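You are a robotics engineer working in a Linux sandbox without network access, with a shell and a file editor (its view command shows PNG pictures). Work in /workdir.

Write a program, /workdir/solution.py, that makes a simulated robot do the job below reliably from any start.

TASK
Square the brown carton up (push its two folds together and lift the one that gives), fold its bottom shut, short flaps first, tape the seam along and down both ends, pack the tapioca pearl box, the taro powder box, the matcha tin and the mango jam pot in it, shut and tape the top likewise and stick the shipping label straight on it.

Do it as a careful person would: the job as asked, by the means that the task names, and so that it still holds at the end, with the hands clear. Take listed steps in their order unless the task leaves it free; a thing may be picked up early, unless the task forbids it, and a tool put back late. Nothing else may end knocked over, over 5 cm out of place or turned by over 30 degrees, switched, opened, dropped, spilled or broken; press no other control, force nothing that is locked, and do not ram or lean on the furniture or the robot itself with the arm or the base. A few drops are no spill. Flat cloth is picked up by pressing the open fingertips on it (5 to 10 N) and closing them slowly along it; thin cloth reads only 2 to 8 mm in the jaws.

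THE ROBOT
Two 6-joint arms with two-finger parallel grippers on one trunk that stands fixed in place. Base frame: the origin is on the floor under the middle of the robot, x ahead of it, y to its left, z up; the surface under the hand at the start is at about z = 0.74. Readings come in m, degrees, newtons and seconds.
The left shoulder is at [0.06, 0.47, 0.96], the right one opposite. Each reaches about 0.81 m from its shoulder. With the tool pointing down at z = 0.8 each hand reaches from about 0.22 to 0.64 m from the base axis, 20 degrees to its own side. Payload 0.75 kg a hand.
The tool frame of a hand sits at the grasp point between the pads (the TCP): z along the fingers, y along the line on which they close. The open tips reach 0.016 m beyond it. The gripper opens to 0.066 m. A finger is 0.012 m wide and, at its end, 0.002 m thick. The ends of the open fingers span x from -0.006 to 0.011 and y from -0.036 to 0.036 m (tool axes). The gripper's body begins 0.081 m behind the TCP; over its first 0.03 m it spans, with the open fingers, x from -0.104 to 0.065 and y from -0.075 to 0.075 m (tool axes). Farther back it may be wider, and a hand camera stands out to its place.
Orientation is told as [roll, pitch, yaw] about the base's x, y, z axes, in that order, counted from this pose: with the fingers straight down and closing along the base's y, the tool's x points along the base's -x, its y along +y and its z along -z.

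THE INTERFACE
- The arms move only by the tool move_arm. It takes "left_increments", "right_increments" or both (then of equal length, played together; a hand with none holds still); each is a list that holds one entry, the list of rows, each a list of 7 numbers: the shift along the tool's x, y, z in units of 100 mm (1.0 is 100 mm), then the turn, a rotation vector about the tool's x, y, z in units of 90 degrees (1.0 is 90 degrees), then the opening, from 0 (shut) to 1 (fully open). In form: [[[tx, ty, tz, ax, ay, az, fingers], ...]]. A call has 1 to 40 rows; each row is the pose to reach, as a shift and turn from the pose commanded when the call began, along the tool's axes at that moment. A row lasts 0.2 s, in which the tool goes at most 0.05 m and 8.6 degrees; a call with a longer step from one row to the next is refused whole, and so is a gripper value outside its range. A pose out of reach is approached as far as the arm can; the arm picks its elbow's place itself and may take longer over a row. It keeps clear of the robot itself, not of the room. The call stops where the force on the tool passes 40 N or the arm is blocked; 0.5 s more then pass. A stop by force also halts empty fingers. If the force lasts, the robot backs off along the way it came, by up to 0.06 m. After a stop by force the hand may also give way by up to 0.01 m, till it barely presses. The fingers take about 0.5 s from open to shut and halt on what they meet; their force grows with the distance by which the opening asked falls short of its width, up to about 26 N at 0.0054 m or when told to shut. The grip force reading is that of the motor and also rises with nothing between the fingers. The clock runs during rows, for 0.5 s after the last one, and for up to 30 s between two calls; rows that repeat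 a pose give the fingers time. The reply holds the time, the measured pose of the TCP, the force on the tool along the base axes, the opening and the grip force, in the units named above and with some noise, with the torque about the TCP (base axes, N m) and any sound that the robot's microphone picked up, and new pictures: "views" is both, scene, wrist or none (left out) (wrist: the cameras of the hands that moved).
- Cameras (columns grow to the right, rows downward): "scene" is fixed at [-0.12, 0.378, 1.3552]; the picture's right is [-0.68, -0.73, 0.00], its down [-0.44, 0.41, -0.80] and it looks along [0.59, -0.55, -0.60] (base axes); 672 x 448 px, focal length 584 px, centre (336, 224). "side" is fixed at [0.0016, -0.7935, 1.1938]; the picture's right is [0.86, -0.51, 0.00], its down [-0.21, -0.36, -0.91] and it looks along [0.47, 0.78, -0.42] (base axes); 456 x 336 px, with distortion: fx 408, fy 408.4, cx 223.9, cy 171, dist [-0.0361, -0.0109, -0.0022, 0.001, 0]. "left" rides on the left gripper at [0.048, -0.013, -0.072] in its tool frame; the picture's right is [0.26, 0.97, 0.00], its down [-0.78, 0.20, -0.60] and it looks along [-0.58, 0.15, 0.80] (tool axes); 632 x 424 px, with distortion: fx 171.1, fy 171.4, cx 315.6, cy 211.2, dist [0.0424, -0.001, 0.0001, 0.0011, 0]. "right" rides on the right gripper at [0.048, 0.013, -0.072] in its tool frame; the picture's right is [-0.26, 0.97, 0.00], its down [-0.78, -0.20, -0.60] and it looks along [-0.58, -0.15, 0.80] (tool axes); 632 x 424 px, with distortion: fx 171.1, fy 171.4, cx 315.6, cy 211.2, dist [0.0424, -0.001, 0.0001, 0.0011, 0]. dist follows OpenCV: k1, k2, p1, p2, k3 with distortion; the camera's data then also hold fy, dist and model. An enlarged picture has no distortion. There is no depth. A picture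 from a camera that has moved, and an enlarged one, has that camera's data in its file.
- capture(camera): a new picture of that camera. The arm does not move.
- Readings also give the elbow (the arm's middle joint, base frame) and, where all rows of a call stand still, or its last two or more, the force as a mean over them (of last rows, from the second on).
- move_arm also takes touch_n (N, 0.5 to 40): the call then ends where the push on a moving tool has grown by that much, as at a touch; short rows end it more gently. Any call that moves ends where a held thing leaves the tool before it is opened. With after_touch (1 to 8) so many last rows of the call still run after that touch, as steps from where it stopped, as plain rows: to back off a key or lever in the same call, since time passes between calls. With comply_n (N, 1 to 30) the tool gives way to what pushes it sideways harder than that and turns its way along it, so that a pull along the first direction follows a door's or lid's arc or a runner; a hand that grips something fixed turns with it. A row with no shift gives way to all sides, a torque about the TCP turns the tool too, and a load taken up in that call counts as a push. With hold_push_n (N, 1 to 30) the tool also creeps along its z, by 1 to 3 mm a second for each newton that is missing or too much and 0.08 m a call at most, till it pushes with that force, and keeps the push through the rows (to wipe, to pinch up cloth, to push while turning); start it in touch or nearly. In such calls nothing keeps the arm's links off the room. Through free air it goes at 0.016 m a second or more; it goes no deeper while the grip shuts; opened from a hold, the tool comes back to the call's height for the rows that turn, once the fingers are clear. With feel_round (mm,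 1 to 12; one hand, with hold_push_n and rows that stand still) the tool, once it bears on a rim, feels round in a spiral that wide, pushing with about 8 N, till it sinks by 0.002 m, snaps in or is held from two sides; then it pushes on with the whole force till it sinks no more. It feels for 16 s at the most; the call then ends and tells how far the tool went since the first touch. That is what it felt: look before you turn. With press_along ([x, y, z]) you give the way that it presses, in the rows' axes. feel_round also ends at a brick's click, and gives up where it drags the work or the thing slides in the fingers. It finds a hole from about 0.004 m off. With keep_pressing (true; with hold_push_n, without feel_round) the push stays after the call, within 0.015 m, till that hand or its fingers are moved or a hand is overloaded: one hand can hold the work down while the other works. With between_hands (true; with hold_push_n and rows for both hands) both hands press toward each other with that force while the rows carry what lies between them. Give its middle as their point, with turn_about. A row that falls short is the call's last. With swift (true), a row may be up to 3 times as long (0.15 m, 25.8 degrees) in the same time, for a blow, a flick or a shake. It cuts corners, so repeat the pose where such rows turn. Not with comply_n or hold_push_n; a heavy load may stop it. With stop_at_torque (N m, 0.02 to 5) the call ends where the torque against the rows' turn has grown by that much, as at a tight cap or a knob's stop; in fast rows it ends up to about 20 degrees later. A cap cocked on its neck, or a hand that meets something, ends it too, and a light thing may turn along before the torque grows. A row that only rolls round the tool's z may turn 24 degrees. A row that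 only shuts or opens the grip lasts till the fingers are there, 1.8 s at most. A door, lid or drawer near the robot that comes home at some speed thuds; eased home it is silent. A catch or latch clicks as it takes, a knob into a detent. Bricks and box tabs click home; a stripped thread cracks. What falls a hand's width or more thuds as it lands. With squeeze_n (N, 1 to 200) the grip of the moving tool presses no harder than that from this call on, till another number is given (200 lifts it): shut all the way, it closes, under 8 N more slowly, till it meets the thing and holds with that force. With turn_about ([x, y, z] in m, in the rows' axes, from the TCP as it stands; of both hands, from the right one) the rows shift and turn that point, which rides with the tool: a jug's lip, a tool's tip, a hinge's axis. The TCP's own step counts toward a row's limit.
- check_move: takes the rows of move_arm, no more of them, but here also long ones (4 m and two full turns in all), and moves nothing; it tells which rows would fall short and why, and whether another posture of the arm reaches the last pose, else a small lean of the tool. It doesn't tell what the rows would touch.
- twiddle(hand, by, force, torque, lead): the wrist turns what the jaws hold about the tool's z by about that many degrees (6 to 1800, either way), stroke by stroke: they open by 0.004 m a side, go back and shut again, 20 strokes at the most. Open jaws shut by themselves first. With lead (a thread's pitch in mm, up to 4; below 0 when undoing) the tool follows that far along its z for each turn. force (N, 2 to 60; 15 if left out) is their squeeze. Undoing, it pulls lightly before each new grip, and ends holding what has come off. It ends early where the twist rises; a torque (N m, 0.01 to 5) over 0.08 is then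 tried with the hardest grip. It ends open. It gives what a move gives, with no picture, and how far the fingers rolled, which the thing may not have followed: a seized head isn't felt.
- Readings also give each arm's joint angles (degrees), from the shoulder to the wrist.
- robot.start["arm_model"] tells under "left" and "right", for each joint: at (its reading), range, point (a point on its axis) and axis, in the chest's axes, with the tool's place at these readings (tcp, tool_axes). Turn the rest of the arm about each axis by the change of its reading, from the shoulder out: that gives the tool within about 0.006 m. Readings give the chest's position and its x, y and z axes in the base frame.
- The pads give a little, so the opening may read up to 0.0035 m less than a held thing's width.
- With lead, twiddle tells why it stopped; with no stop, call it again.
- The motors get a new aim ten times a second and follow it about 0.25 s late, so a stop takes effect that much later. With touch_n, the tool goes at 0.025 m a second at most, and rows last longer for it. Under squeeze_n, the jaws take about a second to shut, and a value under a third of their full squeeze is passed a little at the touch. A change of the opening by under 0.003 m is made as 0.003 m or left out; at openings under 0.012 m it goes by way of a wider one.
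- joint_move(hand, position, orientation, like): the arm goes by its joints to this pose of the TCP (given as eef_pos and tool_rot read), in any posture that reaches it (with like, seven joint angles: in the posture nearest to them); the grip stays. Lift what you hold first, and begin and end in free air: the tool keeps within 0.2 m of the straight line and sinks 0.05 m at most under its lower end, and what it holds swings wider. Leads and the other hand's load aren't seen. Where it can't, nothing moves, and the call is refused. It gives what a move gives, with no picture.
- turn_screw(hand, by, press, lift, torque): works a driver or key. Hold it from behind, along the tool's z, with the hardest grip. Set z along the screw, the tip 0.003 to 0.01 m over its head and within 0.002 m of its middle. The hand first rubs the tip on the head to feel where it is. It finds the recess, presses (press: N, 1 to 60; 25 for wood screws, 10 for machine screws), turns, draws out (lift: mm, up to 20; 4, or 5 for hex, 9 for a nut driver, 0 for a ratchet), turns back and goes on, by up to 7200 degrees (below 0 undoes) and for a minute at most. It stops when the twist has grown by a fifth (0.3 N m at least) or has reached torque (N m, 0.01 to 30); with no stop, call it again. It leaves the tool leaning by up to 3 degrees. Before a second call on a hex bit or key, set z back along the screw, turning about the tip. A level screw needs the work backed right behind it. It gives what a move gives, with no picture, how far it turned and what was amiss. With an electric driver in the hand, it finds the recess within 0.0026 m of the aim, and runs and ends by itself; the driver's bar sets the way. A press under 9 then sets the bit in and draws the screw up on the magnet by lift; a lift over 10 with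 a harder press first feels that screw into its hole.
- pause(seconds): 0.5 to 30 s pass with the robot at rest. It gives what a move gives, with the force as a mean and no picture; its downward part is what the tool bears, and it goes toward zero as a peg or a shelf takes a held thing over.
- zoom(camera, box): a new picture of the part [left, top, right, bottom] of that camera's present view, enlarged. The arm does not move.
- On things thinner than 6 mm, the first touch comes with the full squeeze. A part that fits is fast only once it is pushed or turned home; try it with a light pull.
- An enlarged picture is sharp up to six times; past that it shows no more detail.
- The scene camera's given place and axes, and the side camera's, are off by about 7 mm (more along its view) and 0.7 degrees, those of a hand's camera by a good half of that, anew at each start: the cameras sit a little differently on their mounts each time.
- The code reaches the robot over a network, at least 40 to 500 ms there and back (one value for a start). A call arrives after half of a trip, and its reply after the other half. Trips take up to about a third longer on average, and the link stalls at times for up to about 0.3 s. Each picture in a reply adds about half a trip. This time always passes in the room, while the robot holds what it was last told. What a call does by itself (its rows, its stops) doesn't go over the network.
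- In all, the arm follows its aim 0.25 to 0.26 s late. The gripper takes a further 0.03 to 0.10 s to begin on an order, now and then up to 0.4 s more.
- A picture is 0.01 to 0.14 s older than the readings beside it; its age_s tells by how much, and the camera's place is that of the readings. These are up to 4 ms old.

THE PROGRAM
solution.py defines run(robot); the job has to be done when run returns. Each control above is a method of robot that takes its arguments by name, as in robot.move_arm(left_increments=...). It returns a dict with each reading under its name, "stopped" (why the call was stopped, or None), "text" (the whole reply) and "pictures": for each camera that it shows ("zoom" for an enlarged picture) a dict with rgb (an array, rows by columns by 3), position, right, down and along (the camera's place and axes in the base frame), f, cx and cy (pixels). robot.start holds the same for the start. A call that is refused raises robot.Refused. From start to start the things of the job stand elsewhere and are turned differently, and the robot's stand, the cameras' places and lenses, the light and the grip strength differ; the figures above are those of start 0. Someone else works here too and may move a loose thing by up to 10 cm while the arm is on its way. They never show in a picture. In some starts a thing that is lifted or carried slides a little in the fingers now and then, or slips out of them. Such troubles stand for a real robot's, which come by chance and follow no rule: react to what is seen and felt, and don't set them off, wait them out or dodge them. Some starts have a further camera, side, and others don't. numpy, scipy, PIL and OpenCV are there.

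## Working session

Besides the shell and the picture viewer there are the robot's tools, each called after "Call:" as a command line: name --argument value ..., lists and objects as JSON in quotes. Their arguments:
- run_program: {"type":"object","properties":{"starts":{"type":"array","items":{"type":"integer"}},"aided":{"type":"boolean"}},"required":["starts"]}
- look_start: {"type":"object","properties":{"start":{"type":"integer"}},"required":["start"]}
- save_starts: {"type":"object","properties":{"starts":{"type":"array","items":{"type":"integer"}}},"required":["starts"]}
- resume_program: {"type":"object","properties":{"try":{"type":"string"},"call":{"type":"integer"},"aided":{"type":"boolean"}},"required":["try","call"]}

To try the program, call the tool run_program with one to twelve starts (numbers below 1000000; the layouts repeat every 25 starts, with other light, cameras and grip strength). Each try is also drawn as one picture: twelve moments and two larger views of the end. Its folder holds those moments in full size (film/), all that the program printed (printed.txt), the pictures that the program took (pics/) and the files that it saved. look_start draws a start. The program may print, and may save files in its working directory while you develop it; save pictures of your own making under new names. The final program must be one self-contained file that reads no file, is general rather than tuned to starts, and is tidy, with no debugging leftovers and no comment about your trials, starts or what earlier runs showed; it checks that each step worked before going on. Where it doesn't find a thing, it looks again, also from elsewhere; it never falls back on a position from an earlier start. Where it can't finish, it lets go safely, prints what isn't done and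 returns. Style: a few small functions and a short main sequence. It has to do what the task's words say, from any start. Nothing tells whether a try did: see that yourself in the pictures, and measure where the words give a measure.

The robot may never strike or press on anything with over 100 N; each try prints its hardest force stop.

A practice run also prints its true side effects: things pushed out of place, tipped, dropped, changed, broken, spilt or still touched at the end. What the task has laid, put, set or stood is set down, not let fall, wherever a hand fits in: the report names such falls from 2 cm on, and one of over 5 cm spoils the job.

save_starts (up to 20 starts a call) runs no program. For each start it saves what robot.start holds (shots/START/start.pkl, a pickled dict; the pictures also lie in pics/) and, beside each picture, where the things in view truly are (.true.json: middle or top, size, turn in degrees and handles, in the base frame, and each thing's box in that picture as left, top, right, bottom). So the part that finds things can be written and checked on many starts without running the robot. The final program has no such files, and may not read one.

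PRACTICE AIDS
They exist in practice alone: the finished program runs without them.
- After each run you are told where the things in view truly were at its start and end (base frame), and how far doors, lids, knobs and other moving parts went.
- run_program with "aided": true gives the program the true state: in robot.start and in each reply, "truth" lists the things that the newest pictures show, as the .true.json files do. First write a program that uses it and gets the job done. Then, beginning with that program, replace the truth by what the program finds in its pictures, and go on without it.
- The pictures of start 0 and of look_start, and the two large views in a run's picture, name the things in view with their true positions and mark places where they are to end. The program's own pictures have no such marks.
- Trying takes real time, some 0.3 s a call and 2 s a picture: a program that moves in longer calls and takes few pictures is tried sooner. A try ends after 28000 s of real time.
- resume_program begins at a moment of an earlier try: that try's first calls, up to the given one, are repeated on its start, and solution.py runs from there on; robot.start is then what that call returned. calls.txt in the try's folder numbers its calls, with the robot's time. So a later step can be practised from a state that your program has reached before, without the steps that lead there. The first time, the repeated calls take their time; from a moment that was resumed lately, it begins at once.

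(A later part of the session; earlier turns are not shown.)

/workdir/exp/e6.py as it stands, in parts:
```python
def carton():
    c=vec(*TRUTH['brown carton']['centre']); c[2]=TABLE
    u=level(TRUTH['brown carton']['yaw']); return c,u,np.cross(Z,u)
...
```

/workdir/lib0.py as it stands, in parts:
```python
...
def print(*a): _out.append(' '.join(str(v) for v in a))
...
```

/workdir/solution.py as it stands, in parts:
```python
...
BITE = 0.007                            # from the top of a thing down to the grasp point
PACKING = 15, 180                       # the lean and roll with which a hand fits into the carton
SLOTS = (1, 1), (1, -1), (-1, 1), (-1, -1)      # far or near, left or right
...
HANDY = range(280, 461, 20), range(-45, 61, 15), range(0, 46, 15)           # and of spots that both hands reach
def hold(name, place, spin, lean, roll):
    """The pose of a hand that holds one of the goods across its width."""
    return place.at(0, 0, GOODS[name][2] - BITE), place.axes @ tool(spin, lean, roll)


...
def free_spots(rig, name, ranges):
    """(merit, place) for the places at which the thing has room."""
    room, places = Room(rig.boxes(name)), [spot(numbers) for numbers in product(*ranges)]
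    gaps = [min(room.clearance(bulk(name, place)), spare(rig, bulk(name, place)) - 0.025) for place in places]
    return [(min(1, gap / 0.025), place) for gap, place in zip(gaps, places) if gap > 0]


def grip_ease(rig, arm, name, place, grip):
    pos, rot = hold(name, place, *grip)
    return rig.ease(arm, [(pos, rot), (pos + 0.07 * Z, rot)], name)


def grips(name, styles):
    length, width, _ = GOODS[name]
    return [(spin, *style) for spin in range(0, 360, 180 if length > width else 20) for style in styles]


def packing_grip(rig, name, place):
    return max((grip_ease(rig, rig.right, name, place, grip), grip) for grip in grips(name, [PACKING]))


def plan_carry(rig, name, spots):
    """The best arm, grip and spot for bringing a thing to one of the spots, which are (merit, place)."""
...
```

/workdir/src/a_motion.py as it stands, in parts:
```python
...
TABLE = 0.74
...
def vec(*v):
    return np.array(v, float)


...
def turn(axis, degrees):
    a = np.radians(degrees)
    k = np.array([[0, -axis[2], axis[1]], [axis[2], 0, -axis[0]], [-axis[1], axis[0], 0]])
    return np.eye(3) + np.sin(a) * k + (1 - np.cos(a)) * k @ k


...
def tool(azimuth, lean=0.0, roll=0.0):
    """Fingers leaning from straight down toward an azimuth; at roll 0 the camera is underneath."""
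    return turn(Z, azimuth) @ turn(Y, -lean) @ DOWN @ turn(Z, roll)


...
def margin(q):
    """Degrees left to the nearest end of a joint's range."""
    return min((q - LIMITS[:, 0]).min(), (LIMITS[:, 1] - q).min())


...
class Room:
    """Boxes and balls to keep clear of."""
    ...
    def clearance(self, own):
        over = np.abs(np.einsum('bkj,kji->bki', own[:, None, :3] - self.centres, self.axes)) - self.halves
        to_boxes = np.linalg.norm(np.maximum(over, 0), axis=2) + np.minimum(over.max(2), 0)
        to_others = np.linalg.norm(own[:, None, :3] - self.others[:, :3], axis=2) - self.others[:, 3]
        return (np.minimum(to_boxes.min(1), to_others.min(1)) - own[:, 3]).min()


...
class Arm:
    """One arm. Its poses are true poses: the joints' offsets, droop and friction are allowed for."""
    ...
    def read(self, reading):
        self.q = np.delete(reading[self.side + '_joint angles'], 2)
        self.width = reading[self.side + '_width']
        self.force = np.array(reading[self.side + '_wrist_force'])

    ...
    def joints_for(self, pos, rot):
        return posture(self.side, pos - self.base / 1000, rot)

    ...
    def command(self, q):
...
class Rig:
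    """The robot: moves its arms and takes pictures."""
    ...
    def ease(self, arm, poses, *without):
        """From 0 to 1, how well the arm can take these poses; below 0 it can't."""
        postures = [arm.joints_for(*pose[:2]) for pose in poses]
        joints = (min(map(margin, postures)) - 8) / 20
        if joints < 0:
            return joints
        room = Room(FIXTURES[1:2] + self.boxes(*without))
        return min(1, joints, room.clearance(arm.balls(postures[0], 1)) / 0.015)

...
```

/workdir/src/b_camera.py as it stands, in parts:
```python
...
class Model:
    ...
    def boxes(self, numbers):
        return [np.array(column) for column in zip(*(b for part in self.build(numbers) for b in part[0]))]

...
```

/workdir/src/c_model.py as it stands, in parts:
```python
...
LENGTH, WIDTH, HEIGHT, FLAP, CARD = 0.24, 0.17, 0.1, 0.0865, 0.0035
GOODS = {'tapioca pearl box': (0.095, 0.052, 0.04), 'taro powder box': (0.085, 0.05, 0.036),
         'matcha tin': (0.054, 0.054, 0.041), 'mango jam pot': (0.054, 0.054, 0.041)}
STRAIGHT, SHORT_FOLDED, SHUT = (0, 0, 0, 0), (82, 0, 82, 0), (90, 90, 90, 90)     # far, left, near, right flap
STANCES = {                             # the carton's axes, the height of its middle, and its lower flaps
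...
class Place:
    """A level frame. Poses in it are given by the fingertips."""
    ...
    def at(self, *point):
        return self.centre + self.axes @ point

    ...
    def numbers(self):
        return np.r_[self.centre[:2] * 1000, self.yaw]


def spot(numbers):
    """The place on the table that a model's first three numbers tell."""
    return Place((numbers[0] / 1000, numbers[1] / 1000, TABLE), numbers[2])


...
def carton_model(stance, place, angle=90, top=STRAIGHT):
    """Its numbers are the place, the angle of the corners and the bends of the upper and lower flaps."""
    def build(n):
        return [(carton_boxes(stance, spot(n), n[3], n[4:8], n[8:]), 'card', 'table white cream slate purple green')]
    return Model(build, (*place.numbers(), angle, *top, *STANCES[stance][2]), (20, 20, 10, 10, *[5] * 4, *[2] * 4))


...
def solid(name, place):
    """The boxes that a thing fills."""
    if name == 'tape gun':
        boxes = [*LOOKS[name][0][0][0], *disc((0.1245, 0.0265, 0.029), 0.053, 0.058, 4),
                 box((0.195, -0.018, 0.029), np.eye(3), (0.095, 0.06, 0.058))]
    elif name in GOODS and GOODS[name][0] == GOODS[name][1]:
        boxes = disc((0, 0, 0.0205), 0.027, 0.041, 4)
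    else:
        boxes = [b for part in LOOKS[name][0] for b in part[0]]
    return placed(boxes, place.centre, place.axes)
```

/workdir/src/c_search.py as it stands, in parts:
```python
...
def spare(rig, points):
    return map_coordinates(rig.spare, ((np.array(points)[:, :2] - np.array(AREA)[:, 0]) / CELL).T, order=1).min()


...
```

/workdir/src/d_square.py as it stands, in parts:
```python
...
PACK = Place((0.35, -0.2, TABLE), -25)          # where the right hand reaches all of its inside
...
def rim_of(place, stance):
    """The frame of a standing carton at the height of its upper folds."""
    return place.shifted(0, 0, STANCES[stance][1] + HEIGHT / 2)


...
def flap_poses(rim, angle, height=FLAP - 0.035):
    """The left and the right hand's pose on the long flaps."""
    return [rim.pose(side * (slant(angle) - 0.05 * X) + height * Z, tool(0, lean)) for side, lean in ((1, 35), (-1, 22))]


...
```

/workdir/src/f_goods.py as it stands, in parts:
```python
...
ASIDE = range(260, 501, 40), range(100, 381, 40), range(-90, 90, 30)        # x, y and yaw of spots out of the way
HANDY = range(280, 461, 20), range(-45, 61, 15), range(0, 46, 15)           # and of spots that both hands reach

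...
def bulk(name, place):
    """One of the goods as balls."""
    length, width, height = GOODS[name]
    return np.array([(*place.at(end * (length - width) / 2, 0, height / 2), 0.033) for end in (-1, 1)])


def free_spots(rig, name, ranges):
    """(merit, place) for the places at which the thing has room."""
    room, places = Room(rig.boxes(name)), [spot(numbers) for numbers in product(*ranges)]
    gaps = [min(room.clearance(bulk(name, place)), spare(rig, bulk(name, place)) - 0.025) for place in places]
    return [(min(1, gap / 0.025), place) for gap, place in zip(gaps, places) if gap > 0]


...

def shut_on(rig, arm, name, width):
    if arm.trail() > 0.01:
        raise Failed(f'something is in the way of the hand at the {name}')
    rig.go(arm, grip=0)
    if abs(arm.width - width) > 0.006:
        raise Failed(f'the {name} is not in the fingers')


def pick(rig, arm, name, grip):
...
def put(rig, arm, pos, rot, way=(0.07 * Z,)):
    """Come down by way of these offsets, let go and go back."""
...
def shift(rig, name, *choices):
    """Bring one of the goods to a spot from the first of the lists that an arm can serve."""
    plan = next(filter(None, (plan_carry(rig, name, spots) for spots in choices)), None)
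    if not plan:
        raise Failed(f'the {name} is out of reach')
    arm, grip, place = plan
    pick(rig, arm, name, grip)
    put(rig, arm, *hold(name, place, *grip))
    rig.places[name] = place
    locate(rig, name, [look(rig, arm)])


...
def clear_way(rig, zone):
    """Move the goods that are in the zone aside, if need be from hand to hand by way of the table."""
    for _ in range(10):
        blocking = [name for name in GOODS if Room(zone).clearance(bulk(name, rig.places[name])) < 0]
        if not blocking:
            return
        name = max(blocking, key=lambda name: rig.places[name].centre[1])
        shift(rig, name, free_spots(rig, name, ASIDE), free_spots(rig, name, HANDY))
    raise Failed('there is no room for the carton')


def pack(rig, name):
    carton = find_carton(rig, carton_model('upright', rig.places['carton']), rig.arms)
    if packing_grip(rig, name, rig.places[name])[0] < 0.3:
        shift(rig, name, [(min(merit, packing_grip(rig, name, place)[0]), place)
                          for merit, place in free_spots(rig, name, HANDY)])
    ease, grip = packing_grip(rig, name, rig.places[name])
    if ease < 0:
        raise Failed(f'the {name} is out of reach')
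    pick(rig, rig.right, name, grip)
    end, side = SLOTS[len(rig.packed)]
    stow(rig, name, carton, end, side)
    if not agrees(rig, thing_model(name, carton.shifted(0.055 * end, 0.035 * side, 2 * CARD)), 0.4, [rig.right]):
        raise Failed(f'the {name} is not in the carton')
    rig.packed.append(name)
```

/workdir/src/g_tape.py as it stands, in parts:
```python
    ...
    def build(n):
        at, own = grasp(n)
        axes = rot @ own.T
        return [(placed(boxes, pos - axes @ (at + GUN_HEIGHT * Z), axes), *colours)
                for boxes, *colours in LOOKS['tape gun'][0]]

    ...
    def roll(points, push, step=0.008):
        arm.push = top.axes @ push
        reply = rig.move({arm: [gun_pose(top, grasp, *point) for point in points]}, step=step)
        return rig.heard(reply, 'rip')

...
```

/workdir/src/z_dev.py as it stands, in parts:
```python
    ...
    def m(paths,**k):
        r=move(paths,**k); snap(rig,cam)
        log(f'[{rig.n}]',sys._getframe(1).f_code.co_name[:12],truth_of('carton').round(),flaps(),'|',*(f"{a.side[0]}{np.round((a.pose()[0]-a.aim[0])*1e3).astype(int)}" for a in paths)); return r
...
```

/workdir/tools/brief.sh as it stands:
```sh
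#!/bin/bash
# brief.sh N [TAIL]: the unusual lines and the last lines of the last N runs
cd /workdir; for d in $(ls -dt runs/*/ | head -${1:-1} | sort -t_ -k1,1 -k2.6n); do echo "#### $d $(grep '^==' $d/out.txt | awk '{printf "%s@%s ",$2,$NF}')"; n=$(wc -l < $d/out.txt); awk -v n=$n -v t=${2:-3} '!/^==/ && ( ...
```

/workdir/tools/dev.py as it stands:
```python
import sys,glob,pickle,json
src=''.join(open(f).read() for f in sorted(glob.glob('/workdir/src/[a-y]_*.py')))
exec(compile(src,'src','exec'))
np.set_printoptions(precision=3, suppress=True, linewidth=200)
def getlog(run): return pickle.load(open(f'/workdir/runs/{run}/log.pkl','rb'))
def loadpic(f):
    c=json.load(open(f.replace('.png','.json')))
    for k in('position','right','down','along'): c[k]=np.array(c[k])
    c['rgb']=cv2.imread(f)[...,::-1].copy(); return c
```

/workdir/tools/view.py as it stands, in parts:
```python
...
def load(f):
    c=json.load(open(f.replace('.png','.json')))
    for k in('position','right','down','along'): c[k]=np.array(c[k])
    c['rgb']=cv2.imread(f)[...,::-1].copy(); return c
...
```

Call:
run_program --starts '[0,5,8,14,17]' --aided true

```text
start 0: the program ran to its end; ended at 1470 s after 636 calls; force stops 0; side effects: none; picture: runs/096_start0/film.png
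truly, at the start (base frame, m): brown carton middle [0.405, -0.149, 0.742], turned -87.0 degrees; tapioca pearl box middle [0.348, 0.185, 0.76], turned 176.0 degrees; brown carton inside top [0.361, -0.152, 0.828], turned -87.0 degrees; taro powder box middle [0.477, 0.175, 0.758], turned 81.0 degrees; matcha tin middle [0.469, 0.061, 0.76], turned -174.0 degrees; mango jam pot middle [0.37, 0.072, 0.76], turned -117.0 degrees; shipping label middle [0.625, 0.129, 0.815], turned -71.0 degrees; brown carton left wall middle [0.403, -0.114, 0.749], turned to 2.0 degrees (shut 90.0, open 0.0); brown carton front bottom flap middle [0.312, -0.155, 0.742], turned to 0.0 degrees (shut 90.0, open 0.0); brown carton left bottom flap middle [0.313, -0.119, 0.749], turned to 0.0 degrees (shut 90.0, open 0.0); brown carton back wall middle [0.415, -0.319, 0.752], turned to 178.0 degrees (shut 90.0, open 0.0); brown carton back bottom flap middle [0.322, -0.324, 0.752], turned to 0.0 degrees (shut 90.0, open 0.0); brown carton left top flap middle [0.493, -0.109, 0.749], turned to 0.0 degrees (shut 90.0, open 0.0); brown carton front top flap middle [0.499, -0.144, 0.742], turned to 0.0 degrees (shut 90.0, open 0.0); brown carton right wall middle [0.417, -0.354, 0.745], turned to 2.0 degrees (shut 90.0, open 0.0); brown carton right bottom flap middle [0.327, -0.359, 0.745], turned to -0.0 degrees (shut 90.0, open 0.0)
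truly, at the end (base frame, m): brown carton middle [0.376, -0.057, 0.792], turned -23.0 degrees; tapioca pearl box middle [0.409, -0.123, 0.767], turned -25.0 degrees; brown carton inside top [0.341, -0.137, 0.748], turned -23.0 degrees; taro powder box middle [0.374, -0.196, 0.765], turned -25.0 degrees; matcha tin middle [0.308, -0.066, 0.768], turned -47.0 degrees; mango jam pot middle [0.273, -0.144, 0.768], turned -2.0 degrees; shipping label middle [0.625, 0.129, 0.815], turned -71.0 degrees; brown carton back top flap middle [0.305, -0.216, 0.886], turned to -0.7 degrees (shut 90.0, open 0.0); brown carton front top flap middle [0.367, -0.078, 0.88], turned to 30.8 degrees (shut 90.0, open 0.0); brown carton left top flap middle [0.268, -0.106, 0.843], turned to 84.5 degrees (shut 90.0, open 0.0); brown carton right top flap middle [0.413, -0.168, 0.842], turned to 86.0 degrees (shut 90.0, open 0.0); brown carton back wall middle [0.305, -0.216, 0.793], turned to 89.6 degrees (shut 90.0, open 0.0); brown carton left wall middle [0.229, -0.088, 0.792], turned to 90.4 degrees (shut 90.0, open 0.0); brown carton right wall middle [0.452, -0.185, 0.792], turned to 90.4 degrees (shut 90.0, open 0.0); brown carton back bottom flap middle [0.323, -0.176, 0.742], turned to 89.9 degrees (shut 90.0, open 0.0); brown carton left bottom flap middle [0.268, -0.106, 0.746], turned to 89.7 degrees (shut 90.0, open 0.0)
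truly, parts that move: brown carton left wall turns from 90 (shut) to 0 (open) degrees: 2 at the start, 2 to 135 on the way, 90.4 at the end; brown carton front bottom flap turns from 90 (shut) to 0 (open) degrees: 0 at the start, -6.9 to 90.4 on the way, 89.9 at the end; brown carton left bottom flap turns from 90 (shut) to 0 (open) degrees: 0 at the start, -0.4 to 141.7 on the way, 89.7 at the end; brown carton back wall turns from 90 (shut) to 0 (open) degrees: 178 at the start, 45 to 178 on the way, 89.6 at the end; brown carton back bottom flap turns from 90 (shut) to 0 (open) degrees: 0 at the start, -4.4 to 90.4 on the way, 89.9 at the end; brown carton left top flap turns from 90 (shut) to 0 (open) degrees: 0 at the start, 0 to 125.4 on the way, 84.5 at the end; brown carton front top flap turns from 90 (shut) to 0 (open) degrees: 0 at the start, -3.6 to 56.6 on the way, 30.8 at the end; brown carton right wall turns from 90 (shut) to 0 (open) degrees: 2 at the start, 2 to 135 on the way, 90.4 at the end

start 5: the program ran to its end; ended at 1506 s after 661 calls; force stops 0; side effects: none; picture: runs/096_start5/film.png
truly, at the start (base frame, m): brown carton middle [0.414, -0.086, 0.742], turned -77.0 degrees; tapioca pearl box middle [0.298, 0.167, 0.76], turned -92.0 degrees; brown carton inside top [0.371, -0.096, 0.828], turned -77.0 degrees; taro powder box middle [0.33, 0.341, 0.758], turned 78.0 degrees; matcha tin middle [0.393, 0.105, 0.76], turned 157.0 degrees; mango jam pot middle [0.487, 0.375, 0.76], turned 149.0 degrees; shipping label middle [0.547, 0.207, 0.815], turned -83.0 degrees; brown carton left bottom flap middle [0.318, -0.072, 0.749], turned to 0.0 degrees (shut 90.0, open 0.0); brown carton front bottom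 flap middle [0.323, -0.107, 0.742], turned to 0.0 degrees (shut 90.0, open 0.0); brown carton left wall middle [0.406, -0.052, 0.749], turned to 2.0 degrees (shut 90.0, open 0.0); label feeder middle [0.573, 0.21, 0.777], turned -83.0 degrees; brown carton back bottom flap middle [0.361, -0.273, 0.752], turned to 0.0 degrees (shut 90.0, open 0.0); brown carton left top flap middle [0.494, -0.031, 0.749], turned to 0.0 degrees (shut 90.0, open 0.0); brown carton front top flap middle [0.505, -0.065, 0.742], turned to 0.0 degrees (shut 90.0, open 0.0); brown carton back wall middle [0.452, -0.251, 0.752], turned to 178.0 degrees (shut 90.0, open 0.0); brown carton right bottom flap middle [0.372, -0.306, 0.745], turned to -0.0 degrees (shut 90.0, open 0.0)
truly, at the end (base frame, m): brown carton middle [0.394, -0.09, 0.792], turned -35.0 degrees; tapioca pearl box middle [0.413, -0.163, 0.767], turned 142.0 degrees; brown carton inside top [0.344, -0.161, 0.748], turned -35.0 degrees; taro powder box middle [0.365, -0.226, 0.765], turned -37.0 degrees; matcha tin middle [0.33, -0.092, 0.768], turned 175.0 degrees; mango jam pot middle [0.278, -0.158, 0.768], turned -95.0 degrees; shipping label middle [0.35, -0.116, 0.845], turned -127.0 degrees; brown carton right top flap middle [0.41, -0.207, 0.839], turned to 90.0 degrees (shut 90.0, open 0.0); brown carton back top flap middle [0.322, -0.199, 0.843], turned to 89.9 degrees (shut 90.0, open 0.0); red tape gun middle [0.445, -0.492, 0.769], turned 27.0 degrees; brown carton back wall middle [0.297, -0.234, 0.792], turned to 91.0 degrees (shut 90.0, open 0.0); brown carton right wall middle [0.445, -0.232, 0.792], turned to 89.0 degrees (shut 90.0, open 0.0); label feeder middle [0.573, 0.21, 0.777], turned -83.0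 degrees; brown carton front top flap middle [0.369, -0.125, 0.843], turned to 90.3 degrees (shut 90.0, open 0.0); brown carton left top flap middle [0.281, -0.117, 0.839], turned to 90.0 degrees (shut 90.0, open 0.0); brown carton right bottom flap middle [0.41, -0.207, 0.745], turned to 89.7 degrees (shut 90.0, open 0.0)
truly, parts that move: brown carton left bottom flap turns from 90 (shut) to 0 (open) degrees: 0 at the start, -1.4 to 136.2 on the way, 89.7 at the end; brown carton front bottom flap turns from 90 (shut) to 0 (open) degrees: 0 at the start, -5.3 to 90.3 on the way, 90 at the end; brown carton left wall turns from 90 (shut) to 0 (open) degrees: 2 at the start, 2 to 135 on the way, 89 at the end; brown carton back bottom flap turns from 90 (shut) to 0 (open) degrees: 0 at the start, -3.7 to 90.3 on the way, 90 at the end; brown carton left top flap turns from 90 (shut) to 0 (open) degrees: 0 at the start, -0.8 to 125.4 on the way, 90 at the end; brown carton front top flap turns from 90 (shut) to 0 (open) degrees: 0 at the start, -4.4 to 90.3 on the way, 90.3 at the end; brown carton back wall turns from 90 (shut) to 0 (open) degrees: 178 at the start, 45 to 178 on the way, 91 at the end; brown carton right bottom flap turns from 90 (shut) to 0 (open) degrees: -0 at the start, -1.5 to 140.4 on the way, 89.7 at the end

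start 8: the program ran to its end; ended at 1283 s after 570 calls; force stops 0; side effects: none; picture: runs/096_start8/film.png
truly, at the start (base frame, m): brown carton middle [0.518, -0.234, 0.742], turned -94.0 degrees; tapioca pearl box middle [0.445, 0.026, 0.76], turned 144.0 degrees; brown carton inside top [0.474, -0.231, 0.828], turned -94.0 degrees; taro powder box middle [0.309, 0.053, 0.758], turned -179.0 degrees; matcha tin middle [0.618, -0.057, 0.76], turned -35.0 degrees; mango jam pot middle [0.396, 0.203, 0.76], turned -12.0 degrees; shipping label middle [0.601, 0.072, 0.815], turned -69.0 degrees; brown carton left bottom flap middle [0.431, -0.193, 0.749], turned to 0.0 degrees (shut 90.0, open 0.0); brown carton front bottom flap middle [0.425, -0.227, 0.742], turned to 0.0 degrees (shut 90.0, open 0.0); label feeder middle [0.625, 0.082, 0.777], turned -69.0 degrees; brown carton back bottom flap middle [0.412, -0.397, 0.752], turned to 0.0 degrees (shut 90.0, open 0.0); brown carton left wall middle [0.521, -0.199, 0.749], turned to 2.0 degrees (shut 90.0, open 0.0); brown carton back wall middle [0.505, -0.404, 0.752], turned to 178.0 degrees (shut 90.0, open 0.0); brown carton left top flap middle [0.611, -0.206, 0.749], turned to 0.0 degrees (shut 90.0, open 0.0); brown carton front top flap middle [0.612, -0.242, 0.742], turned to 0.0 degrees (shut 90.0, open 0.0); brown carton back top flap middle [0.599, -0.411, 0.752], turned to 0.0 degrees (shut 90.0, open 0.0)
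truly, at the end (base frame, m): brown carton middle [0.386, -0.123, 0.792], turned -26.0 degrees; tapioca pearl box middle [0.42, -0.193, 0.767], turned -27.0 degrees; brown carton inside top [0.348, -0.201, 0.748], turned -26.0 degrees; taro powder box middle [0.381, -0.264, 0.765], turned -27.0 degrees; matcha tin middle [0.618, -0.057, 0.76], turned -35.0 degrees; mango jam pot middle [0.396, 0.203, 0.76], turned -12.0 degrees; shipping label middle [0.601, 0.072, 0.815], turned -69.0 degrees; brown carton back top flap middle [0.316, -0.283, 0.886], turned to -1.5 degrees (shut 90.0, open 0.0); brown carton right top flap middle [0.461, -0.256, 0.882], turned to -0.1 degrees (shut 90.0, open 0.0); brown carton back wall middle [0.316, -0.282, 0.792], turned to 92.3 degrees (shut 90.0, open 0.0); brown carton left top flap middle [0.242, -0.15, 0.882], turned to 1.1 degrees (shut 90.0, open 0.0); brown carton front top flap middle [0.386, -0.124, 0.886], turned to 0.5 degrees (shut 90.0, open 0.0); brown carton right wall middle [0.461, -0.256, 0.792], turned to 87.7 degrees (shut 90.0, open 0.0); brown carton back bottom flap middle [0.335, -0.244, 0.742], turned to 90.0 degrees (shut 90.0, open 0.0); red tape gun middle [0.458, -0.626, 0.769], turned 0.0 degrees; brown carton right bottom flap middle [0.421, -0.239, 0.745], turned to 89.8 degrees (shut 90.0, open 0.0)
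truly, parts that move: brown carton left bottom flap turns from 90 (shut) to 0 (open) degrees: 0 at the start, -0.5 to 140.2 on the way, 89.8 at the end; brown carton front bottom flap turns from 90 (shut) to 0 (open) degrees: 0 at the start, -5.4 to 90.3 on the way, 90.1 at the end; brown carton back bottom flap turns from 90 (shut) to 0 (open) degrees: 0 at the start, -4.7 to 90.3 on the way, 90 at the end; brown carton left wall turns from 90 (shut) to 0 (open) degrees: 2 at the start, 2 to 135 on the way, 87.7 at the end; brown carton back wall turns from 90 (shut) to 0 (open) degrees: 178 at the start, 45 to 178 on the way, 92.3 at the end; brown carton left top flap turns from 90 (shut) to 0 (open) degrees: 0 at the start, 0 to 1.1 on the way, 1.1 at the end; brown carton front top flap turns from 90 (shut) to 0 (open) degrees: 0 at the start, -3.8 to 3.5 on the way, 0.5 at the end; brown carton back top flap turns from 90 (shut) to 0 (open) degrees: 0 at the start, -7.9 to 1.8 on the way, -1.5 at the end

start 14: the program ran to its end; ended at 1638 s after 662 calls; force stops 0; side effects: none; picture: runs/096_start14/film.png
truly, at the start (base frame, m): brown carton middle [0.34, -0.072, 0.742], turned -79.0 degrees; tapioca pearl box middle [0.343, 0.202, 0.76], turned -176.0 degrees; brown carton inside top [0.296, -0.08, 0.828], turned -79.0 degrees; taro powder box middle [0.416, 0.121, 0.758], turned 164.0 degrees; matcha tin middle [0.392, 0.293, 0.76], turned 3.0 degrees; mango jam pot middle [0.489, 0.29, 0.76], turned -67.0 degrees; shipping label middle [0.548, 0.142, 0.815], turned -93.0 degrees; brown carton left wall middle [0.333, -0.037, 0.749], turned to 2.0 degrees (shut 90.0, open 0.0); brown carton left top flap middle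 [0.421, -0.02, 0.749], turned to 0.0 degrees (shut 90.0, open 0.0); brown carton left bottom flap middle [0.245, -0.054, 0.749], turned to 0.0 degrees (shut 90.0, open 0.0); brown carton front top flap middle [0.432, -0.054, 0.742], turned to 0.0 degrees (shut 90.0, open 0.0); brown carton front bottom flap middle [0.247, -0.089, 0.742], turned to 0.0 degrees (shut 90.0, open 0.0); brown carton back wall middle [0.371, -0.238, 0.752], turned to 178.0 degrees (shut 90.0, open 0.0); brown carton back top flap middle [0.464, -0.221, 0.752], turned to 0.0 degrees (shut 90.0, open 0.0); brown carton back bottom flap middle [0.279, -0.256, 0.752], turned to 0.0 degrees (shut 90.0, open 0.0); label feeder middle [0.574, 0.141, 0.777], turned -93.0 degrees
truly, at the end (base frame, m): brown carton middle [0.398, -0.085, 0.792], turned -37.0 degrees; tapioca pearl box middle [0.416, -0.159, 0.767], turned 141.0 degrees; brown carton inside top [0.345, -0.154, 0.748], turned -37.0 degrees; taro powder box middle [0.364, -0.22, 0.765], turned -40.0 degrees; matcha tin middle [0.33, -0.082, 0.768], turned 112.0 degrees; mango jam pot middle [0.275, -0.148, 0.768], turned 24.0 degrees; shipping label middle [0.354, -0.107, 0.845], turned -128.0 degrees; red tape gun middle [0.438, -0.434, 0.769], turned 32.0 degrees; brown carton right top flap middle [0.408, -0.203, 0.839], turned to 90.0 degrees (shut 90.0, open 0.0); brown carton back top flap middle [0.32, -0.19, 0.843], turned to 90.0 degrees (shut 90.0, open 0.0); brown carton back wall middle [0.294, -0.224, 0.792], turned to 90.8 degrees (shut 90.0, open 0.0); brown carton right wall middle [0.443, -0.229, 0.792], turned to 89.2 degrees (shut 90.0, open 0.0); label feeder middle [0.574, 0.141, 0.777], turned -93.0 degrees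; brown carton front top flap middle [0.371, -0.119, 0.843], turned to 90.3 degrees (shut 90.0, open 0.0); brown carton right bottom flap middle [0.408, -0.203, 0.745], turned to 89.7 degrees (shut 90.0, open 0.0); brown carton left top flap middle [0.284, -0.107, 0.839], turned to 90.0 degrees (shut 90.0, open 0.0)
truly, parts that move: brown carton left wall turns from 90 (shut) to 0 (open) degrees: 2 at the start, 2 to 135 on the way, 89.2 at the end; brown carton left top flap turns from 90 (shut) to 0 (open) degrees: 0 at the start, -1.2 to 125.4 on the way, 90 at the end; brown carton left bottom flap turns from 90 (shut) to 0 (open) degrees: 0 at the start, -0.7 to 140.4 on the way, 89.7 at the end; brown carton front top flap turns from 90 (shut) to 0 (open) degrees: 0 at the start, -4.6 to 90.3 on the way, 90.3 at the end; brown carton front bottom flap turns from 90 (shut) to 0 (open) degrees: 0 at the start, -6.6 to 90.3 on the way, 90 at the end; brown carton back wall turns from 90 (shut) to 0 (open) degrees: 178 at the start, 45 to 178 on the way, 90.8 at the end; brown carton back top flap turns from 90 (shut) to 0 (open) degrees: 0 at the start, -7.4 to 90.3 on the way, 90 at the end; brown carton back bottom flap turns from 90 (shut) to 0 (open) degrees: 0 at the start, -4.3 to 90.3 on the way, 90 at the end

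start 17: the program ran to its end; ended at 1168 s after 475 calls; force stops 0; side effects: none; picture: runs/096_start17/film.png
truly, at the start (base frame, m): brown carton middle [0.505, -0.151, 0.742], turned -87.0 degrees; tapioca pearl box middle [0.399, 0.216, 0.76], turned 129.0 degrees; brown carton inside top [0.46, -0.153, 0.828], turned -87.0 degrees; taro powder box middle [0.538, 0.078, 0.758], turned 83.0 degrees; matcha tin middle [0.621, 0.297, 0.76], turned 153.0 degrees; mango jam pot middle [0.359, 0.091, 0.76], turned -119.0 degrees; shipping label middle [0.651, 0.131, 0.815], turned -66.0 degrees; brown carton left bottom flap middle [0.413, -0.121, 0.749], turned to 0.0 degrees (shut 90.0, open 0.0); brown carton front bottom flap middle [0.411, -0.156, 0.742], turned to 0.0 degrees (shut 90.0, open 0.0); brown carton left wall middle [0.503, -0.116, 0.749], turned to 2.0 degrees (shut 90.0, open 0.0); water globe middle [0.41, 0.84, 0.789], turned -90.0 degrees; brown carton back bottom flap middle [0.419, -0.326, 0.752], turned to 0.0 degrees (shut 90.0, open 0.0); brown carton back wall middle [0.513, -0.321, 0.752], turned to 178.0 degrees (shut 90.0, open 0.0); brown carton left top flap middle [0.593, -0.112, 0.749], turned to 0.0 degrees (shut 90.0, open 0.0); brown carton front top flap middle [0.598, -0.147, 0.742], turned to 0.0 degrees (shut 90.0, open 0.0); coffee cylinder middle [0.39, 0.955, 0.787], turned -90.0 degrees
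truly, at the end (base frame, m): brown carton middle [0.382, -0.123, 0.792], turned -27.0 degrees; tapioca pearl box middle [0.412, -0.198, 0.767], turned -27.0 degrees; brown carton inside top [0.343, -0.2, 0.748], turned -27.0 degrees; taro powder box middle [0.538, 0.078, 0.758], turned 83.0 degrees; matcha tin middle [0.621, 0.297, 0.76], turned 153.0 degrees; mango jam pot middle [0.359, 0.091, 0.76], turned -119.0 degrees; shipping label middle [0.651, 0.131, 0.815], turned -66.0 degrees; brown carton back top flap middle [0.309, -0.279, 0.886], turned to 0.3 degrees (shut 90.0, open 0.0); brown carton right top flap middle [0.455, -0.256, 0.882], turned to -0.9 degrees (shut 90.0, open 0.0); brown carton front top flap middle [0.382, -0.123, 0.886], turned to 0.9 degrees (shut 90.0, open 0.0); label feeder middle [0.674, 0.142, 0.777], turned -66.0 degrees; brown carton back wall middle [0.308, -0.28, 0.793], turned to 91.5 degrees (shut 90.0, open 0.0); brown carton left top flap middle [0.237, -0.147, 0.882], turned to 1.0 degrees (shut 90.0, open 0.0); brown carton right wall middle [0.454, -0.256, 0.792], turned to 88.5 degrees (shut 90.0, open 0.0); brown carton back bottom flap middle [0.328, -0.241, 0.742], turned to 90.0 degrees (shut 90.0, open 0.0); red tape gun middle [0.452, -0.628, 0.769], turned 0.0 degrees
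truly, parts that move: brown carton left bottom flap turns from 90 (shut) to 0 (open) degrees: 0 at the start, -1.1 to 140.4 on the way, 89.9 at the end; brown carton front bottom flap turns from 90 (shut) to 0 (open) degrees: 0 at the start, -5.5 to 90.3 on the way, 90.1 at the end; brown carton left wall turns from 90 (shut) to 0 (open) degrees: 2 at the start, 2 to 135 on the way, 88.5 at the end; brown carton back bottom flap turns from 90 (shut) to 0 (open) degrees: 0 at the start, -4.3 to 90.3 on the way, 90 at the end; brown carton back wall turns from 90 (shut) to 0 (open) degrees: 178 at the start, 45 to 178 on the way, 91.5 at the end; brown carton left top flap turns from 90 (shut) to 0 (open) degrees: 0 at the start, 0 to 3.6 on the way, 1 at the end; brown carton front top flap turns from 90 (shut) to 0 (open) degrees: 0 at the start, -3.7 to 2 on the way, 0.9 at the end; brown carton back top flap turns from 90 (shut) to 0 (open) degrees: 0 at the start, -1.7 to 2 on the way, 0.3 at the end
```

```bash
cd /workdir; tools/brief.sh 5 2; grep -H " in \[" runs/096_*/out.txt
```

```text
#### runs/096_start0/ 0@0 1@48 2@58 3@105 4@119 5@152 6@180 7@215 8@258 9@284 10@297 11@450 12@495 
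[249] TEXT heard: snap
[249] rips [2, 4, 5, 1]
[514] TEXT left hand out of reach, approached as far as the arm can: row 1 (row 1: the arm would meet the robot's body; short by 0.035 m and 4.0 degrees)
[514] RETRY a pose is out of reach
[573] RETRY a flap is not in the fingers
[630] RETRY a flap is not in the fingers
FAIL Failed('a flap is not in the fingers') attempt:1530 > fold_long:1595 > centre:1585 > slide:1045 > take_flaps:1015 > pinch_flaps:978
#### runs/096_start5/ 0@0 1@48 2@58 3@172 4@187 5@220 6@248 7@284 8@327 9@353 10@366 11@518 12@563 13@598 14@635 end@661 
[81] TEXT left hand out of reach, approached as far as the arm can: row 1 (row 1: the arm would meet the robot's body; short by 0.015 m and 2.0 degrees)
[81] RETRY a pose is out of reach
[83] TEXT left hand out of reach, approached as far as the arm can: row 1 (row 1: the arm would meet the robot's body; short by 0.007 m and 0.0 degrees)
[84] TEXT left hand out of reach, approached as far as the arm can: row 1 (row 1: the arm would meet the robot's body; short by 0.008 m and 0.0 degrees)
[147] TEXT left hand out of reach, approached as far as the arm can: row 1 (row 1: the arm would meet the robot's body; short by 0.011 m and 1.0 degrees)
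[318] TEXT heard: snap
[318] rips [1, 4, 4, 1]
[615] TEXT heard: snap, rip
[624] TEXT heard: rip, snap, rip
[626] TEXT heard: snap
[626] rips [0, 4, 5, 3]
[643] label 544 203 6 sh 0.80 e -3 -4 0  
#### runs/096_start8/ 0@0 1@48 2@73 3@121 4@136 5@175 6@206 7@241 8@284 9@310 10@323 
[96] TEXT left hand out of reach, approached as far as the arm can: row 1 (row 1: the arm would meet the robot's body; short by 0.009 m and 1.0 degrees)
[275] TEXT heard: snap
[275] rips [1, 4, 5, 2]
[378] RETRY something is in the way of the hand at the taro powder box
[464] RETRY the matcha tin is out of reach
[514] RETRY the matcha tin is out of reach
[564] RETRY the matcha tin is out of reach
FAIL Failed('the matcha tin is out of reach') pack_goods:1622 > attempt:1530 > pack:1313 > shift:1281
#### runs/096_start14/ 0@0 1@48 2@58 3@105 4@119 5@152 6@180 7@219 8@262 9@288 10@301 11@519 12@564 13@599 14@636 end@662 
[253] TEXT heard: snap
[253] rips [1, 4, 4, 2]
[358] STOP stopped in row 8 (left hand): the held thing left the tool; the commanded pose is now the measured one < pack shift put travel move
[358] RETRY an arm was stopped
[627] TEXT heard: snap
[627] rips [2, 3, 5, 2]
[644] label 549 142 -3 sh 0.75 e 1 0 0  
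#### runs/096_start17/ 0@0 1@48 2@58 3@105 4@119 5@152 6@180 7@216 8@259 9@288 10@301 
[250] TEXT heard: snap
[250] rips [1, 4, 5, 2]
[359] RETRY the taro powder box is out of reach
[409] RETRY the taro powder box is out of reach
[469] RETRY the taro powder box is out of reach
FAIL Failed('the taro powder box is out of reach') pack_goods:1622 > attempt:1530 > pack:1313 > shift:1281
runs/096_start0/out.txt:[85] in [ 4.7 -1.9  2.8] 2.4
runs/096_start14/out.txt:[85] in [ 4.3 -3.3  2.6] 1.3
runs/096_start17/out.txt:[85] in [ 2.5 -5.6  1.9] 2.3
runs/096_start5/out.txt:[151] in [ 3.1 -2.8  2.5] 2.2
runs/096_start8/out.txt:[100] in [ 3.6 -4.9  3.4] 4.2
```

```bash
cd /workdir && cat >> tools/dev.py <<'E'
import types
_m=sys.modules['devplace']=types.ModuleType('devplace'); _m.Place=Place
def marks(run): return pickle.load(open(f'/workdir/runs/{run}/marks.pkl','rb'))
def mkrig(run,k):
    arms,rest,truth=[m for m in marks(run) if m[0]==k][0][2]
    rig=Rig.__new__(Rig); rig.__dict__.update(rest); rig.truth=truth; rig.note=print
    for s in arms: a=Arm.__new__(Arm); a.__dict__.update(arms[s]); setattr(rig,s,a)
    rig.arms=rig.left,rig.right; return rig
KO=np.array([(-.005,0,-.161,.051),(-.099,0,-.11,.031),(0,.027,-.019,.044),(0,-.027,-.019,.044),(0,.032,-.079,.057),(0,-.032,-.079,.057)])
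def ko(pos,rot):
    p=pos+KO[:,:3]@rot.T; o=np.stack([p[:,0]-.167,p[:,2]-.823],-1)
    return np.linalg.norm(np.maximum(o,0),axis=-1)+np.minimum(o.max(-1),0)-KO[:,3]
E
cat > tmp/g1.py <<'E'
exec(open('/workdir/tools/dev.py').read())
for run,name in(('096_start17','taro powder box'),('096_start17','matcha tin'),('096_start8','matcha tin')):
    rig=mkrig(run,10); p=rig.places[name]; print(run,name,p.numbers().round(),'label',rig.places['label'].numbers().round())
    if 'start8' in run: del rig.things['tapioca pearl box'],rig.things['taro powder box']
    styles=list(product((0,15,30,45,55),(0,180)))
    takes=sorted(((round(grip_ease(rig,a,name,p,g),2),a.side,g,round(margin(a.joints_for(*hold(name,p,*g))))) for a in rig.arms for g in grips(name,styles)),reverse=True)
    print(takes[:8])
    spots=[(min(m,packing_grip(rig,name,pl)[0]),pl) for m,pl in free_spots(rig,name,HANDY)]
    print(len(spots),[(round(m,2),pl.numbers().round().tolist()) for m,pl in sorted(spots,key=lambda s:-s[0])[:4]])
    for t in takes[:4]:
        a=getattr(rig,t[1]); print(t[2],max((round(min(m,grip_ease(rig,a,name,pl,t[2])),2),pl.numbers().round().tolist()) for m,pl in spots))
for run,lo,hi in(('096_start0',505,514),('096_start5',79,81)):
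  for e in getlog(run):
    if lo<=e['n']<=hi and 'left_increments' in e['args']: a=e['arms']['left']; print(e['n'],(ko(*a['sent'])*1e3).round(),a['push'].round(),a['offset'].round(1))
E
python3 tmp/g1.py; grep -A12 "== 12" runs/096_start0/out.txt | head -4 | cut -c1-120
```

```text
096_start17 taro powder box [544.  81.  84.] label [655. 133.  25.]
[(np.float64(-0.02), 'left', (180, 45, 180), 8), (np.float64(-0.02), 'left', (180, 45, 0), 8), (np.float64(-0.05), 'left', (180, 30, 180), 7), (np.float64(-0.05), 'left', (180, 30, 0), 7), (np.float64(-0.11), 'left', (180, 55, 180), 6), (np.float64(-0.11), 'left', (180, 55, 0), 6), (np.float64(-0.37), 'left', (180, 15, 180), 1), (np.float64(-0.37), 'left', (180, 15, 0), 1)]
133 [(np.float64(-0.01), [400.0, 15.0, 45.0]), (np.float64(-0.01), [420.0, 45.0, 30.0]), (np.float64(-0.04), [420.0, 45.0, 45.0]), (np.float64(-0.05), [400.0, 0.0, 45.0])]
(180, 45, 180) (np.float64(-0.09), [420.0, 45.0, 45.0])
(180, 45, 0) (np.float64(-0.09), [420.0, 45.0, 45.0])
(180, 30, 180) (np.float64(-0.01), [400.0, 15.0, 45.0])
(180, 30, 0) (np.float64(-0.01), [400.0, 15.0, 45.0])
096_start17 matcha tin [625. 300.   2.] label [655. 133.  25.]
[(np.float64(0.77), 'left', (320, 30, 180), 23), (np.float64(0.77), 'left', (320, 30, 0), 23), (np.float64(0.73), 'left', (0, 30, 180), 23), (np.float64(0.73), 'left', (0, 30, 0), 23), (np.float64(0.66), 'left', (20, 45, 180), 21), (np.float64(0.66), 'left', (20, 45, 0), 21), (np.float64(0.63), 'left', (20, 30, 180), 21), (np.float64(0.63), 'left', (20, 30, 0), 21)]
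188 [(np.float64(0.13), [320.0, 0.0, 0.0]), (np.float64(0.13), [320.0, 0.0, 15.0]), (np.float64(0.13), [320.0, 0.0, 30.0]), (np.float64(0.13), [320.0, 0.0, 45.0])]
(320, 30, 180) (np.float64(0.13), [320.0, 15.0, 15.0])
(320, 30, 0) (np.float64(0.13), [320.0, 15.0, 15.0])
(0, 30, 180) (np.float64(0.07), [320.0, 45.0, 45.0])
(0, 30, 0) (np.float64(0.12), [320.0, 45.0, 0.0])
096_start8 matcha tin [615. -57.  -1.] label [597.  73.  22.]
[(np.float64(-0.0), 'right', (20, 45, 180), 8), (np.float64(-0.0), 'right', (20, 45, 0), 8), (np.float64(-0.06), 'right', (60, 45, 180), 7), (np.float64(-0.06), 'right', (60, 45, 0), 7), (np.float64(-0.35), 'right', (0, 55, 180), 1), (np.float64(-0.35), 'right', (0, 55, 0), 1), (np.float64(-0.36), 'right', (40, 45, 180), 3), (np.float64(-0.36), 'right', (40, 30, 0), 1)]
268 [(np.float64(0.68), [300.0, 45.0, 0.0]), (np.float64(0.61), [300.0, 45.0, 45.0]), (np.float64(0.58), [300.0, 45.0, 15.0]), (np.float64(0.56), [300.0, 60.0, 45.0])]
(20, 45, 180) (np.float64(0.24), [340.0, 60.0, 0.0])
(20, 45, 0) (np.float64(0.5), [300.0, 60.0, 0.0])
(60, 45, 180) (np.float64(-0.02), [320.0, 15.0, 15.0])
(60, 45, 0) (np.float64(-0.02), [320.0, 15.0, 15.0])
509 [61. 26. 52. 93.  8. 67.] [0. 0. 0.] [ 0.1 -0.1 -0.1 -1.   1.9  0.2]
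514 [63. 27. 26. 72.  4. 59.] [-4. -6.  0.] [ 0.1 -0.1 -0.1 -1.   1.9  0.2]
80 [21. 22. 97. 58. 57.  9.] [0. 0. 0.] [-0.4 -0.2  0.   1.9  1.3  0.6]
81 [ 4.  2. 94. 55. 53.  6.] [ -0.  -0. -15.] [-0.4 -0.2  0.   1.9  1.3  0.6]
== 12 fold_long at call 495
[501] carton 340 -166 -37 91 sh 0.92 e -4 3 0 ltf=76 rtf=76 
[514] TEXT left hand out of reach, approached as far as the arm can: row 1 (row 1: the arm would meet the robot's body; 
[514] RETRY a pose is out of reach
```

```bash
cd /workdir && sed -i 's|joints = (min(map(margin, postures)) - 8) / 20|joints = (min(map(margin, postures)) - 3) / 25|' src/a_motion.py && cat > tmp/g2.py <<'E'
exec(open('/workdir/tools/dev.py').read())
rig=mkrig('096_start17',10); L,R=rig.arms
HANDY = range(280, 461, 20), range(-105, 61, 15), range(0, 46, 15)
def stowposes(carton,name):
    _, width, height = GOODS[name]
    for end,side in SLOTS:
        swing = turn(X, 15 * side); pos = vec(end * 0.055, side * 0.012, 2 * CARD) + swing @ vec(0, side * width / 2, height - BITE)
        for up in(0,.21): yield carton.at(*pos)+up*Z, carton.axes @ swing @ tool(90 - 90 * end, *PACKING)
for n in((350,-200,-25),(350,-230,-25),(350,-260,-25),(360,-260,-35),(360,-260,-15),(370,-290,-25)):
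    c=spot(n); rig.things['carton']=carton_model('upright',c).build(carton_model('upright',c).numbers)[0][0]
    st=[round(margin(R.joints_for(*p))) for p in stowposes(c,'matcha tin')]
    sl=[round(margin(a.joints_for(*p[:2]))) for h in(FLAP-.035,FLAP+.02) for a,p in zip(rig.arms,flap_poses(rim_of(c,'upright'),90,h))]
    R.push=0*Z; k=min(ko(*R.command(R.joints_for(*p))).min() for p in stowposes(c,'matcha tin'))
    out=[]
    for name in('taro powder box','matcha tin'):
        spots=[(min(m,packing_grip(rig,name,pl)[0]),pl) for m,pl in free_spots(rig,name,HANDY if 'box' in name else (*HANDY[:2],[0]))]
        m,pl=max(spots,key=lambda s:s[0]); plan=plan_carry(rig,name,spots); out.append((round(m,2),pl.numbers().round().tolist(),plan and (plan[1],plan[2].numbers().round().tolist(),round(packing_grip(rig,name,plan[2])[0],2))))
    print(n,'stow',st,round(k*1e3),'slide',sl,str(out).replace('np.float64',''))
E
python3 tmp/g2.py
```

```text
(350, -200, -25) stow [17, 52, 39, 38, 32, 56, 40, 28] 76 slide [25, 46, 27, 56] [((0.76), [360.0, 0.0, 15.0], None), ((0.78), [340.0, 15.0, 0.0], ((320, 30, 180), [420.0, -30.0, 0.0], (0.66)))]
(350, -230, -25) stow [14, 51, 42, 41, 31, 56, 42, 29] 76 slide [17, 44, 8, 54] [((0.94), [360.0, -30.0, 15.0], None), ((0.92), [340.0, -15.0, 0.0], ((320, 30, 180), [380.0, -30.0, 0.0], (0.82)))]
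(350, -260, -25) stow [11, 50, 44, 43, 31, 55, 45, 30] 77 slide [-9, 42, -9, 52] [(1, [360.0, -45.0, 15.0], None), (1, [360.0, -45.0, 0.0], ((320, 30, 180), [360.0, -45.0, 0.0], 1))]
(360, -260, -35) stow [14, 51, 43, 40, 28, 58, 43, 30] 82 slide [-9, 46, -9, 53] [((0.99), [360.0, -30.0, 30.0], None), ((1.0), [380.0, -45.0, 0.0], ((320, 30, 180), [360.0, -30.0, 0.0], (0.98)))]
(360, -260, -15) stow [11, 46, 42, 46, 35, 51, 44, 29] 93 slide [-9, 37, -9, 48] [(1, [360.0, -60.0, 0.0], None), (1, [360.0, -60.0, 0.0], ((320, 30, 180), [360.0, -45.0, 0.0], 1))]
(370, -290, -25) stow [10, 49, 43, 45, 33, 53, 45, 29] 97 slide [-9, 39, -9, 50] [(1, [360.0, -75.0, 0.0], None), (1, [360.0, -90.0, 0.0], ((320, 30, 180), [360.0, -45.0, 0.0], 1))]
```

```bash
cd /workdir && python3 - <<'E'
p='src/f_goods.py'; s=open(p).read()
a=s.index('def free_spots'); b=s.index('def shut_on')
s=s[:a]+'''def free_spots(rig, name, xs, ys, yaws):
    """(merit, place) for the places at which the thing has room."""
    room, places = Room(rig.boxes(name)), [spot(n) for n in product(xs, ys, [0] if name in POTS else yaws)]
    gaps = [min(room.clearance(bulk(name, place)), spare(rig, bulk(name, place)) - 0.025) for place in places]
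    return [(min(1, gap / 0.025), place) for gap, place in zip(gaps, places) if gap > 0]


def best_grip(rig, arm, name, place, style):
    """(ease, grip) for the best of the grips with this lean and roll."""
    def ease(grip):
        pos, rot = hold(name, place, *grip)
        return rig.ease(arm, [(pos, rot), (pos + 0.07 * Z, rot)], name), grip

    return max(ease((spin, *style)) for spin in range(0, 360, 15 if name in POTS else 180))


def plan_carry(rig, name, spots):
    """The best arm, grip, spot and grip at that spot, for bringing a thing to one of the spots."""
    takes = [(*best_grip(rig, arm, name, rig.places[name], style), arm) for arm in rig.arms for style in STYLES]
    best, plan = 0, None
    for take, grip, arm in sorted(takes, key=lambda take: 0.002 * take[1][1] - take[0]):
        for merit, place in sorted(spots, key=lambda spot: -spot[0]):
            if min(take, merit) > 1.05 * best:
                leave, last_grip = best_grip(rig, arm, name, place, grip[1:])
                if min(take, merit, leave) > best:
                    best, plan = min(take, merit, leave), (arm, grip, place, last_grip)
    return plan


'''+s[b:]
s=s.replace('''    arm, grip, place = plan
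    pick(rig, arm, name, grip)
    put(rig, arm, *hold(name, place, *grip))''','''    arm, grip, place, last_grip = plan
    pick(rig, arm, name, grip)
    put(rig, arm, *hold(name, place, *last_grip))''')
s=s.replace("free_spots(rig, name, ASIDE), free_spots(rig, name, HANDY)","free_spots(rig, name, *ASIDE), free_spots(rig, name, *HANDY)")
s=s.replace('''    if packing_grip(rig, name, rig.places[name])[0] < 0.3:
        shift(rig, name, [(min(merit, packing_grip(rig, name, place)[0]), place)
                          for merit, place in free_spots(rig, name, HANDY)])
    ease, grip = packing_grip(rig, name, rig.places[name])
''','''    if packing(rig.places[name])[0] < 0.4:
        shift(rig, name, [(min(merit, packing(place)[0]), place) for merit, place in free_spots(rig, name, *HANDY)])
    ease, grip = packing(rig.places[name])
''').replace('''def pack(rig, name):
''','''def pack(rig, name):
    def packing(place):
        return best_grip(rig, rig.right, name, place, PACKING)

''')
s=s.replace("SLOTS = ","STYLES = list(product((0, 15, 30, 38, 45, 52), (0, 180)))\nSLOTS = ").replace("range(-45, 61, 15), range(0, 46, 15)","range(-60, 61, 15), range(0, 61, 15)")
open(p,'w').write(s)
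p='src/c_model.py'; s=open(p).read()
s=s.replace("STRAIGHT, SHORT_FOLDED","POTS = 'matcha tin', 'mango jam pot'\nSTRAIGHT, SHORT_FOLDED").replace("elif name in GOODS and GOODS[name][0] == GOODS[name][1]:","elif name in POTS:")
open(p,'w').write(s)
E
cat > tmp/g3.py <<'E'
exec(open('/workdir/tools/dev.py').read())
import time
rig=mkrig('096_start17',10); c=carton_model('upright',PACK); rig.things['carton']=c.build(c.numbers)[0][0]
for name in GOODS:
    t=time.time(); spots=[(min(m,best_grip(rig,rig.right,name,pl,PACKING)[0]),pl) for m,pl in free_spots(rig,name,*HANDY)]
    plan=plan_carry(rig,name,spots); print(name,plan and (plan[0].side,plan[1],plan[2].numbers(),plan[3]),'%.1f s'%(time.time()-t))
low=[]
for s in range(25):
    T={t['name']:t for f in glob.glob(f'/workdir/shots/{s}/pics/*.true.json') for t in (lambda j:j['things'] if isinstance(j,dict) else j)(json.load(open(f)))}
    rig.things={}; rig.places={}
    for n in GOODS: rig.places[n]=Place((*T[n]['centre'][:2],TABLE),T[n]['yaw']); rig.things[n]=solid(n,rig.places[n])
    t=T['shipping label']; rig.things['label']=solid('label',Place((*t['centre'][:2],TABLE),t['yaw']+90))
    for n in GOODS:
        e=max((*best_grip(rig,a,n,rig.places[n],st),a.side) for a in rig.arms for st in STYLES)
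        if e[0]<.45: print(s,n,rig.places[n].numbers(),round(e[0],2),e[1:])
        del rig.things[n]
E
python3 tmp/g3.py
```

```text
tapioca pearl box ('left', (0, 15, 180), array([360.,   0.,   0.]), (0, 15, 180)) 0.4 s
taro powder box None 0.2 s
matcha tin ('left', (315, 30, 0), array([360.,   0.,   0.]), (330, 30, 0)) 0.8 s
mango jam pot ('left', (345, 15, 0), array([360.,   0.,   0.]), (300, 15, 0)) 1.3 s
2 taro powder box [ 224.  114. -103.] -0.02 ((180, 38, 180), 'right')
4 taro powder box [583. -25. -10.] -0.46 ((0, 52, 180), 'right')
8 matcha tin [618. -57. -35.] 0.3 ((75, 45, 0), 'right')
10 tapioca pearl box [535.  59.   0.] 0.45 ((0, 45, 180), 'left')
11 tapioca pearl box [471.  86.  93.] 0.41 ((180, 0, 180), 'left')
15 matcha tin [632. -84.  42.] 0.33 ((345, 45, 180), 'right')
17 taro powder box [538.  78.  83.] -0.05 ((180, 15, 180), 'left')
24 mango jam pot [ 632.  -94. -115.] 0.36 ((165, 52, 180), 'right')
```

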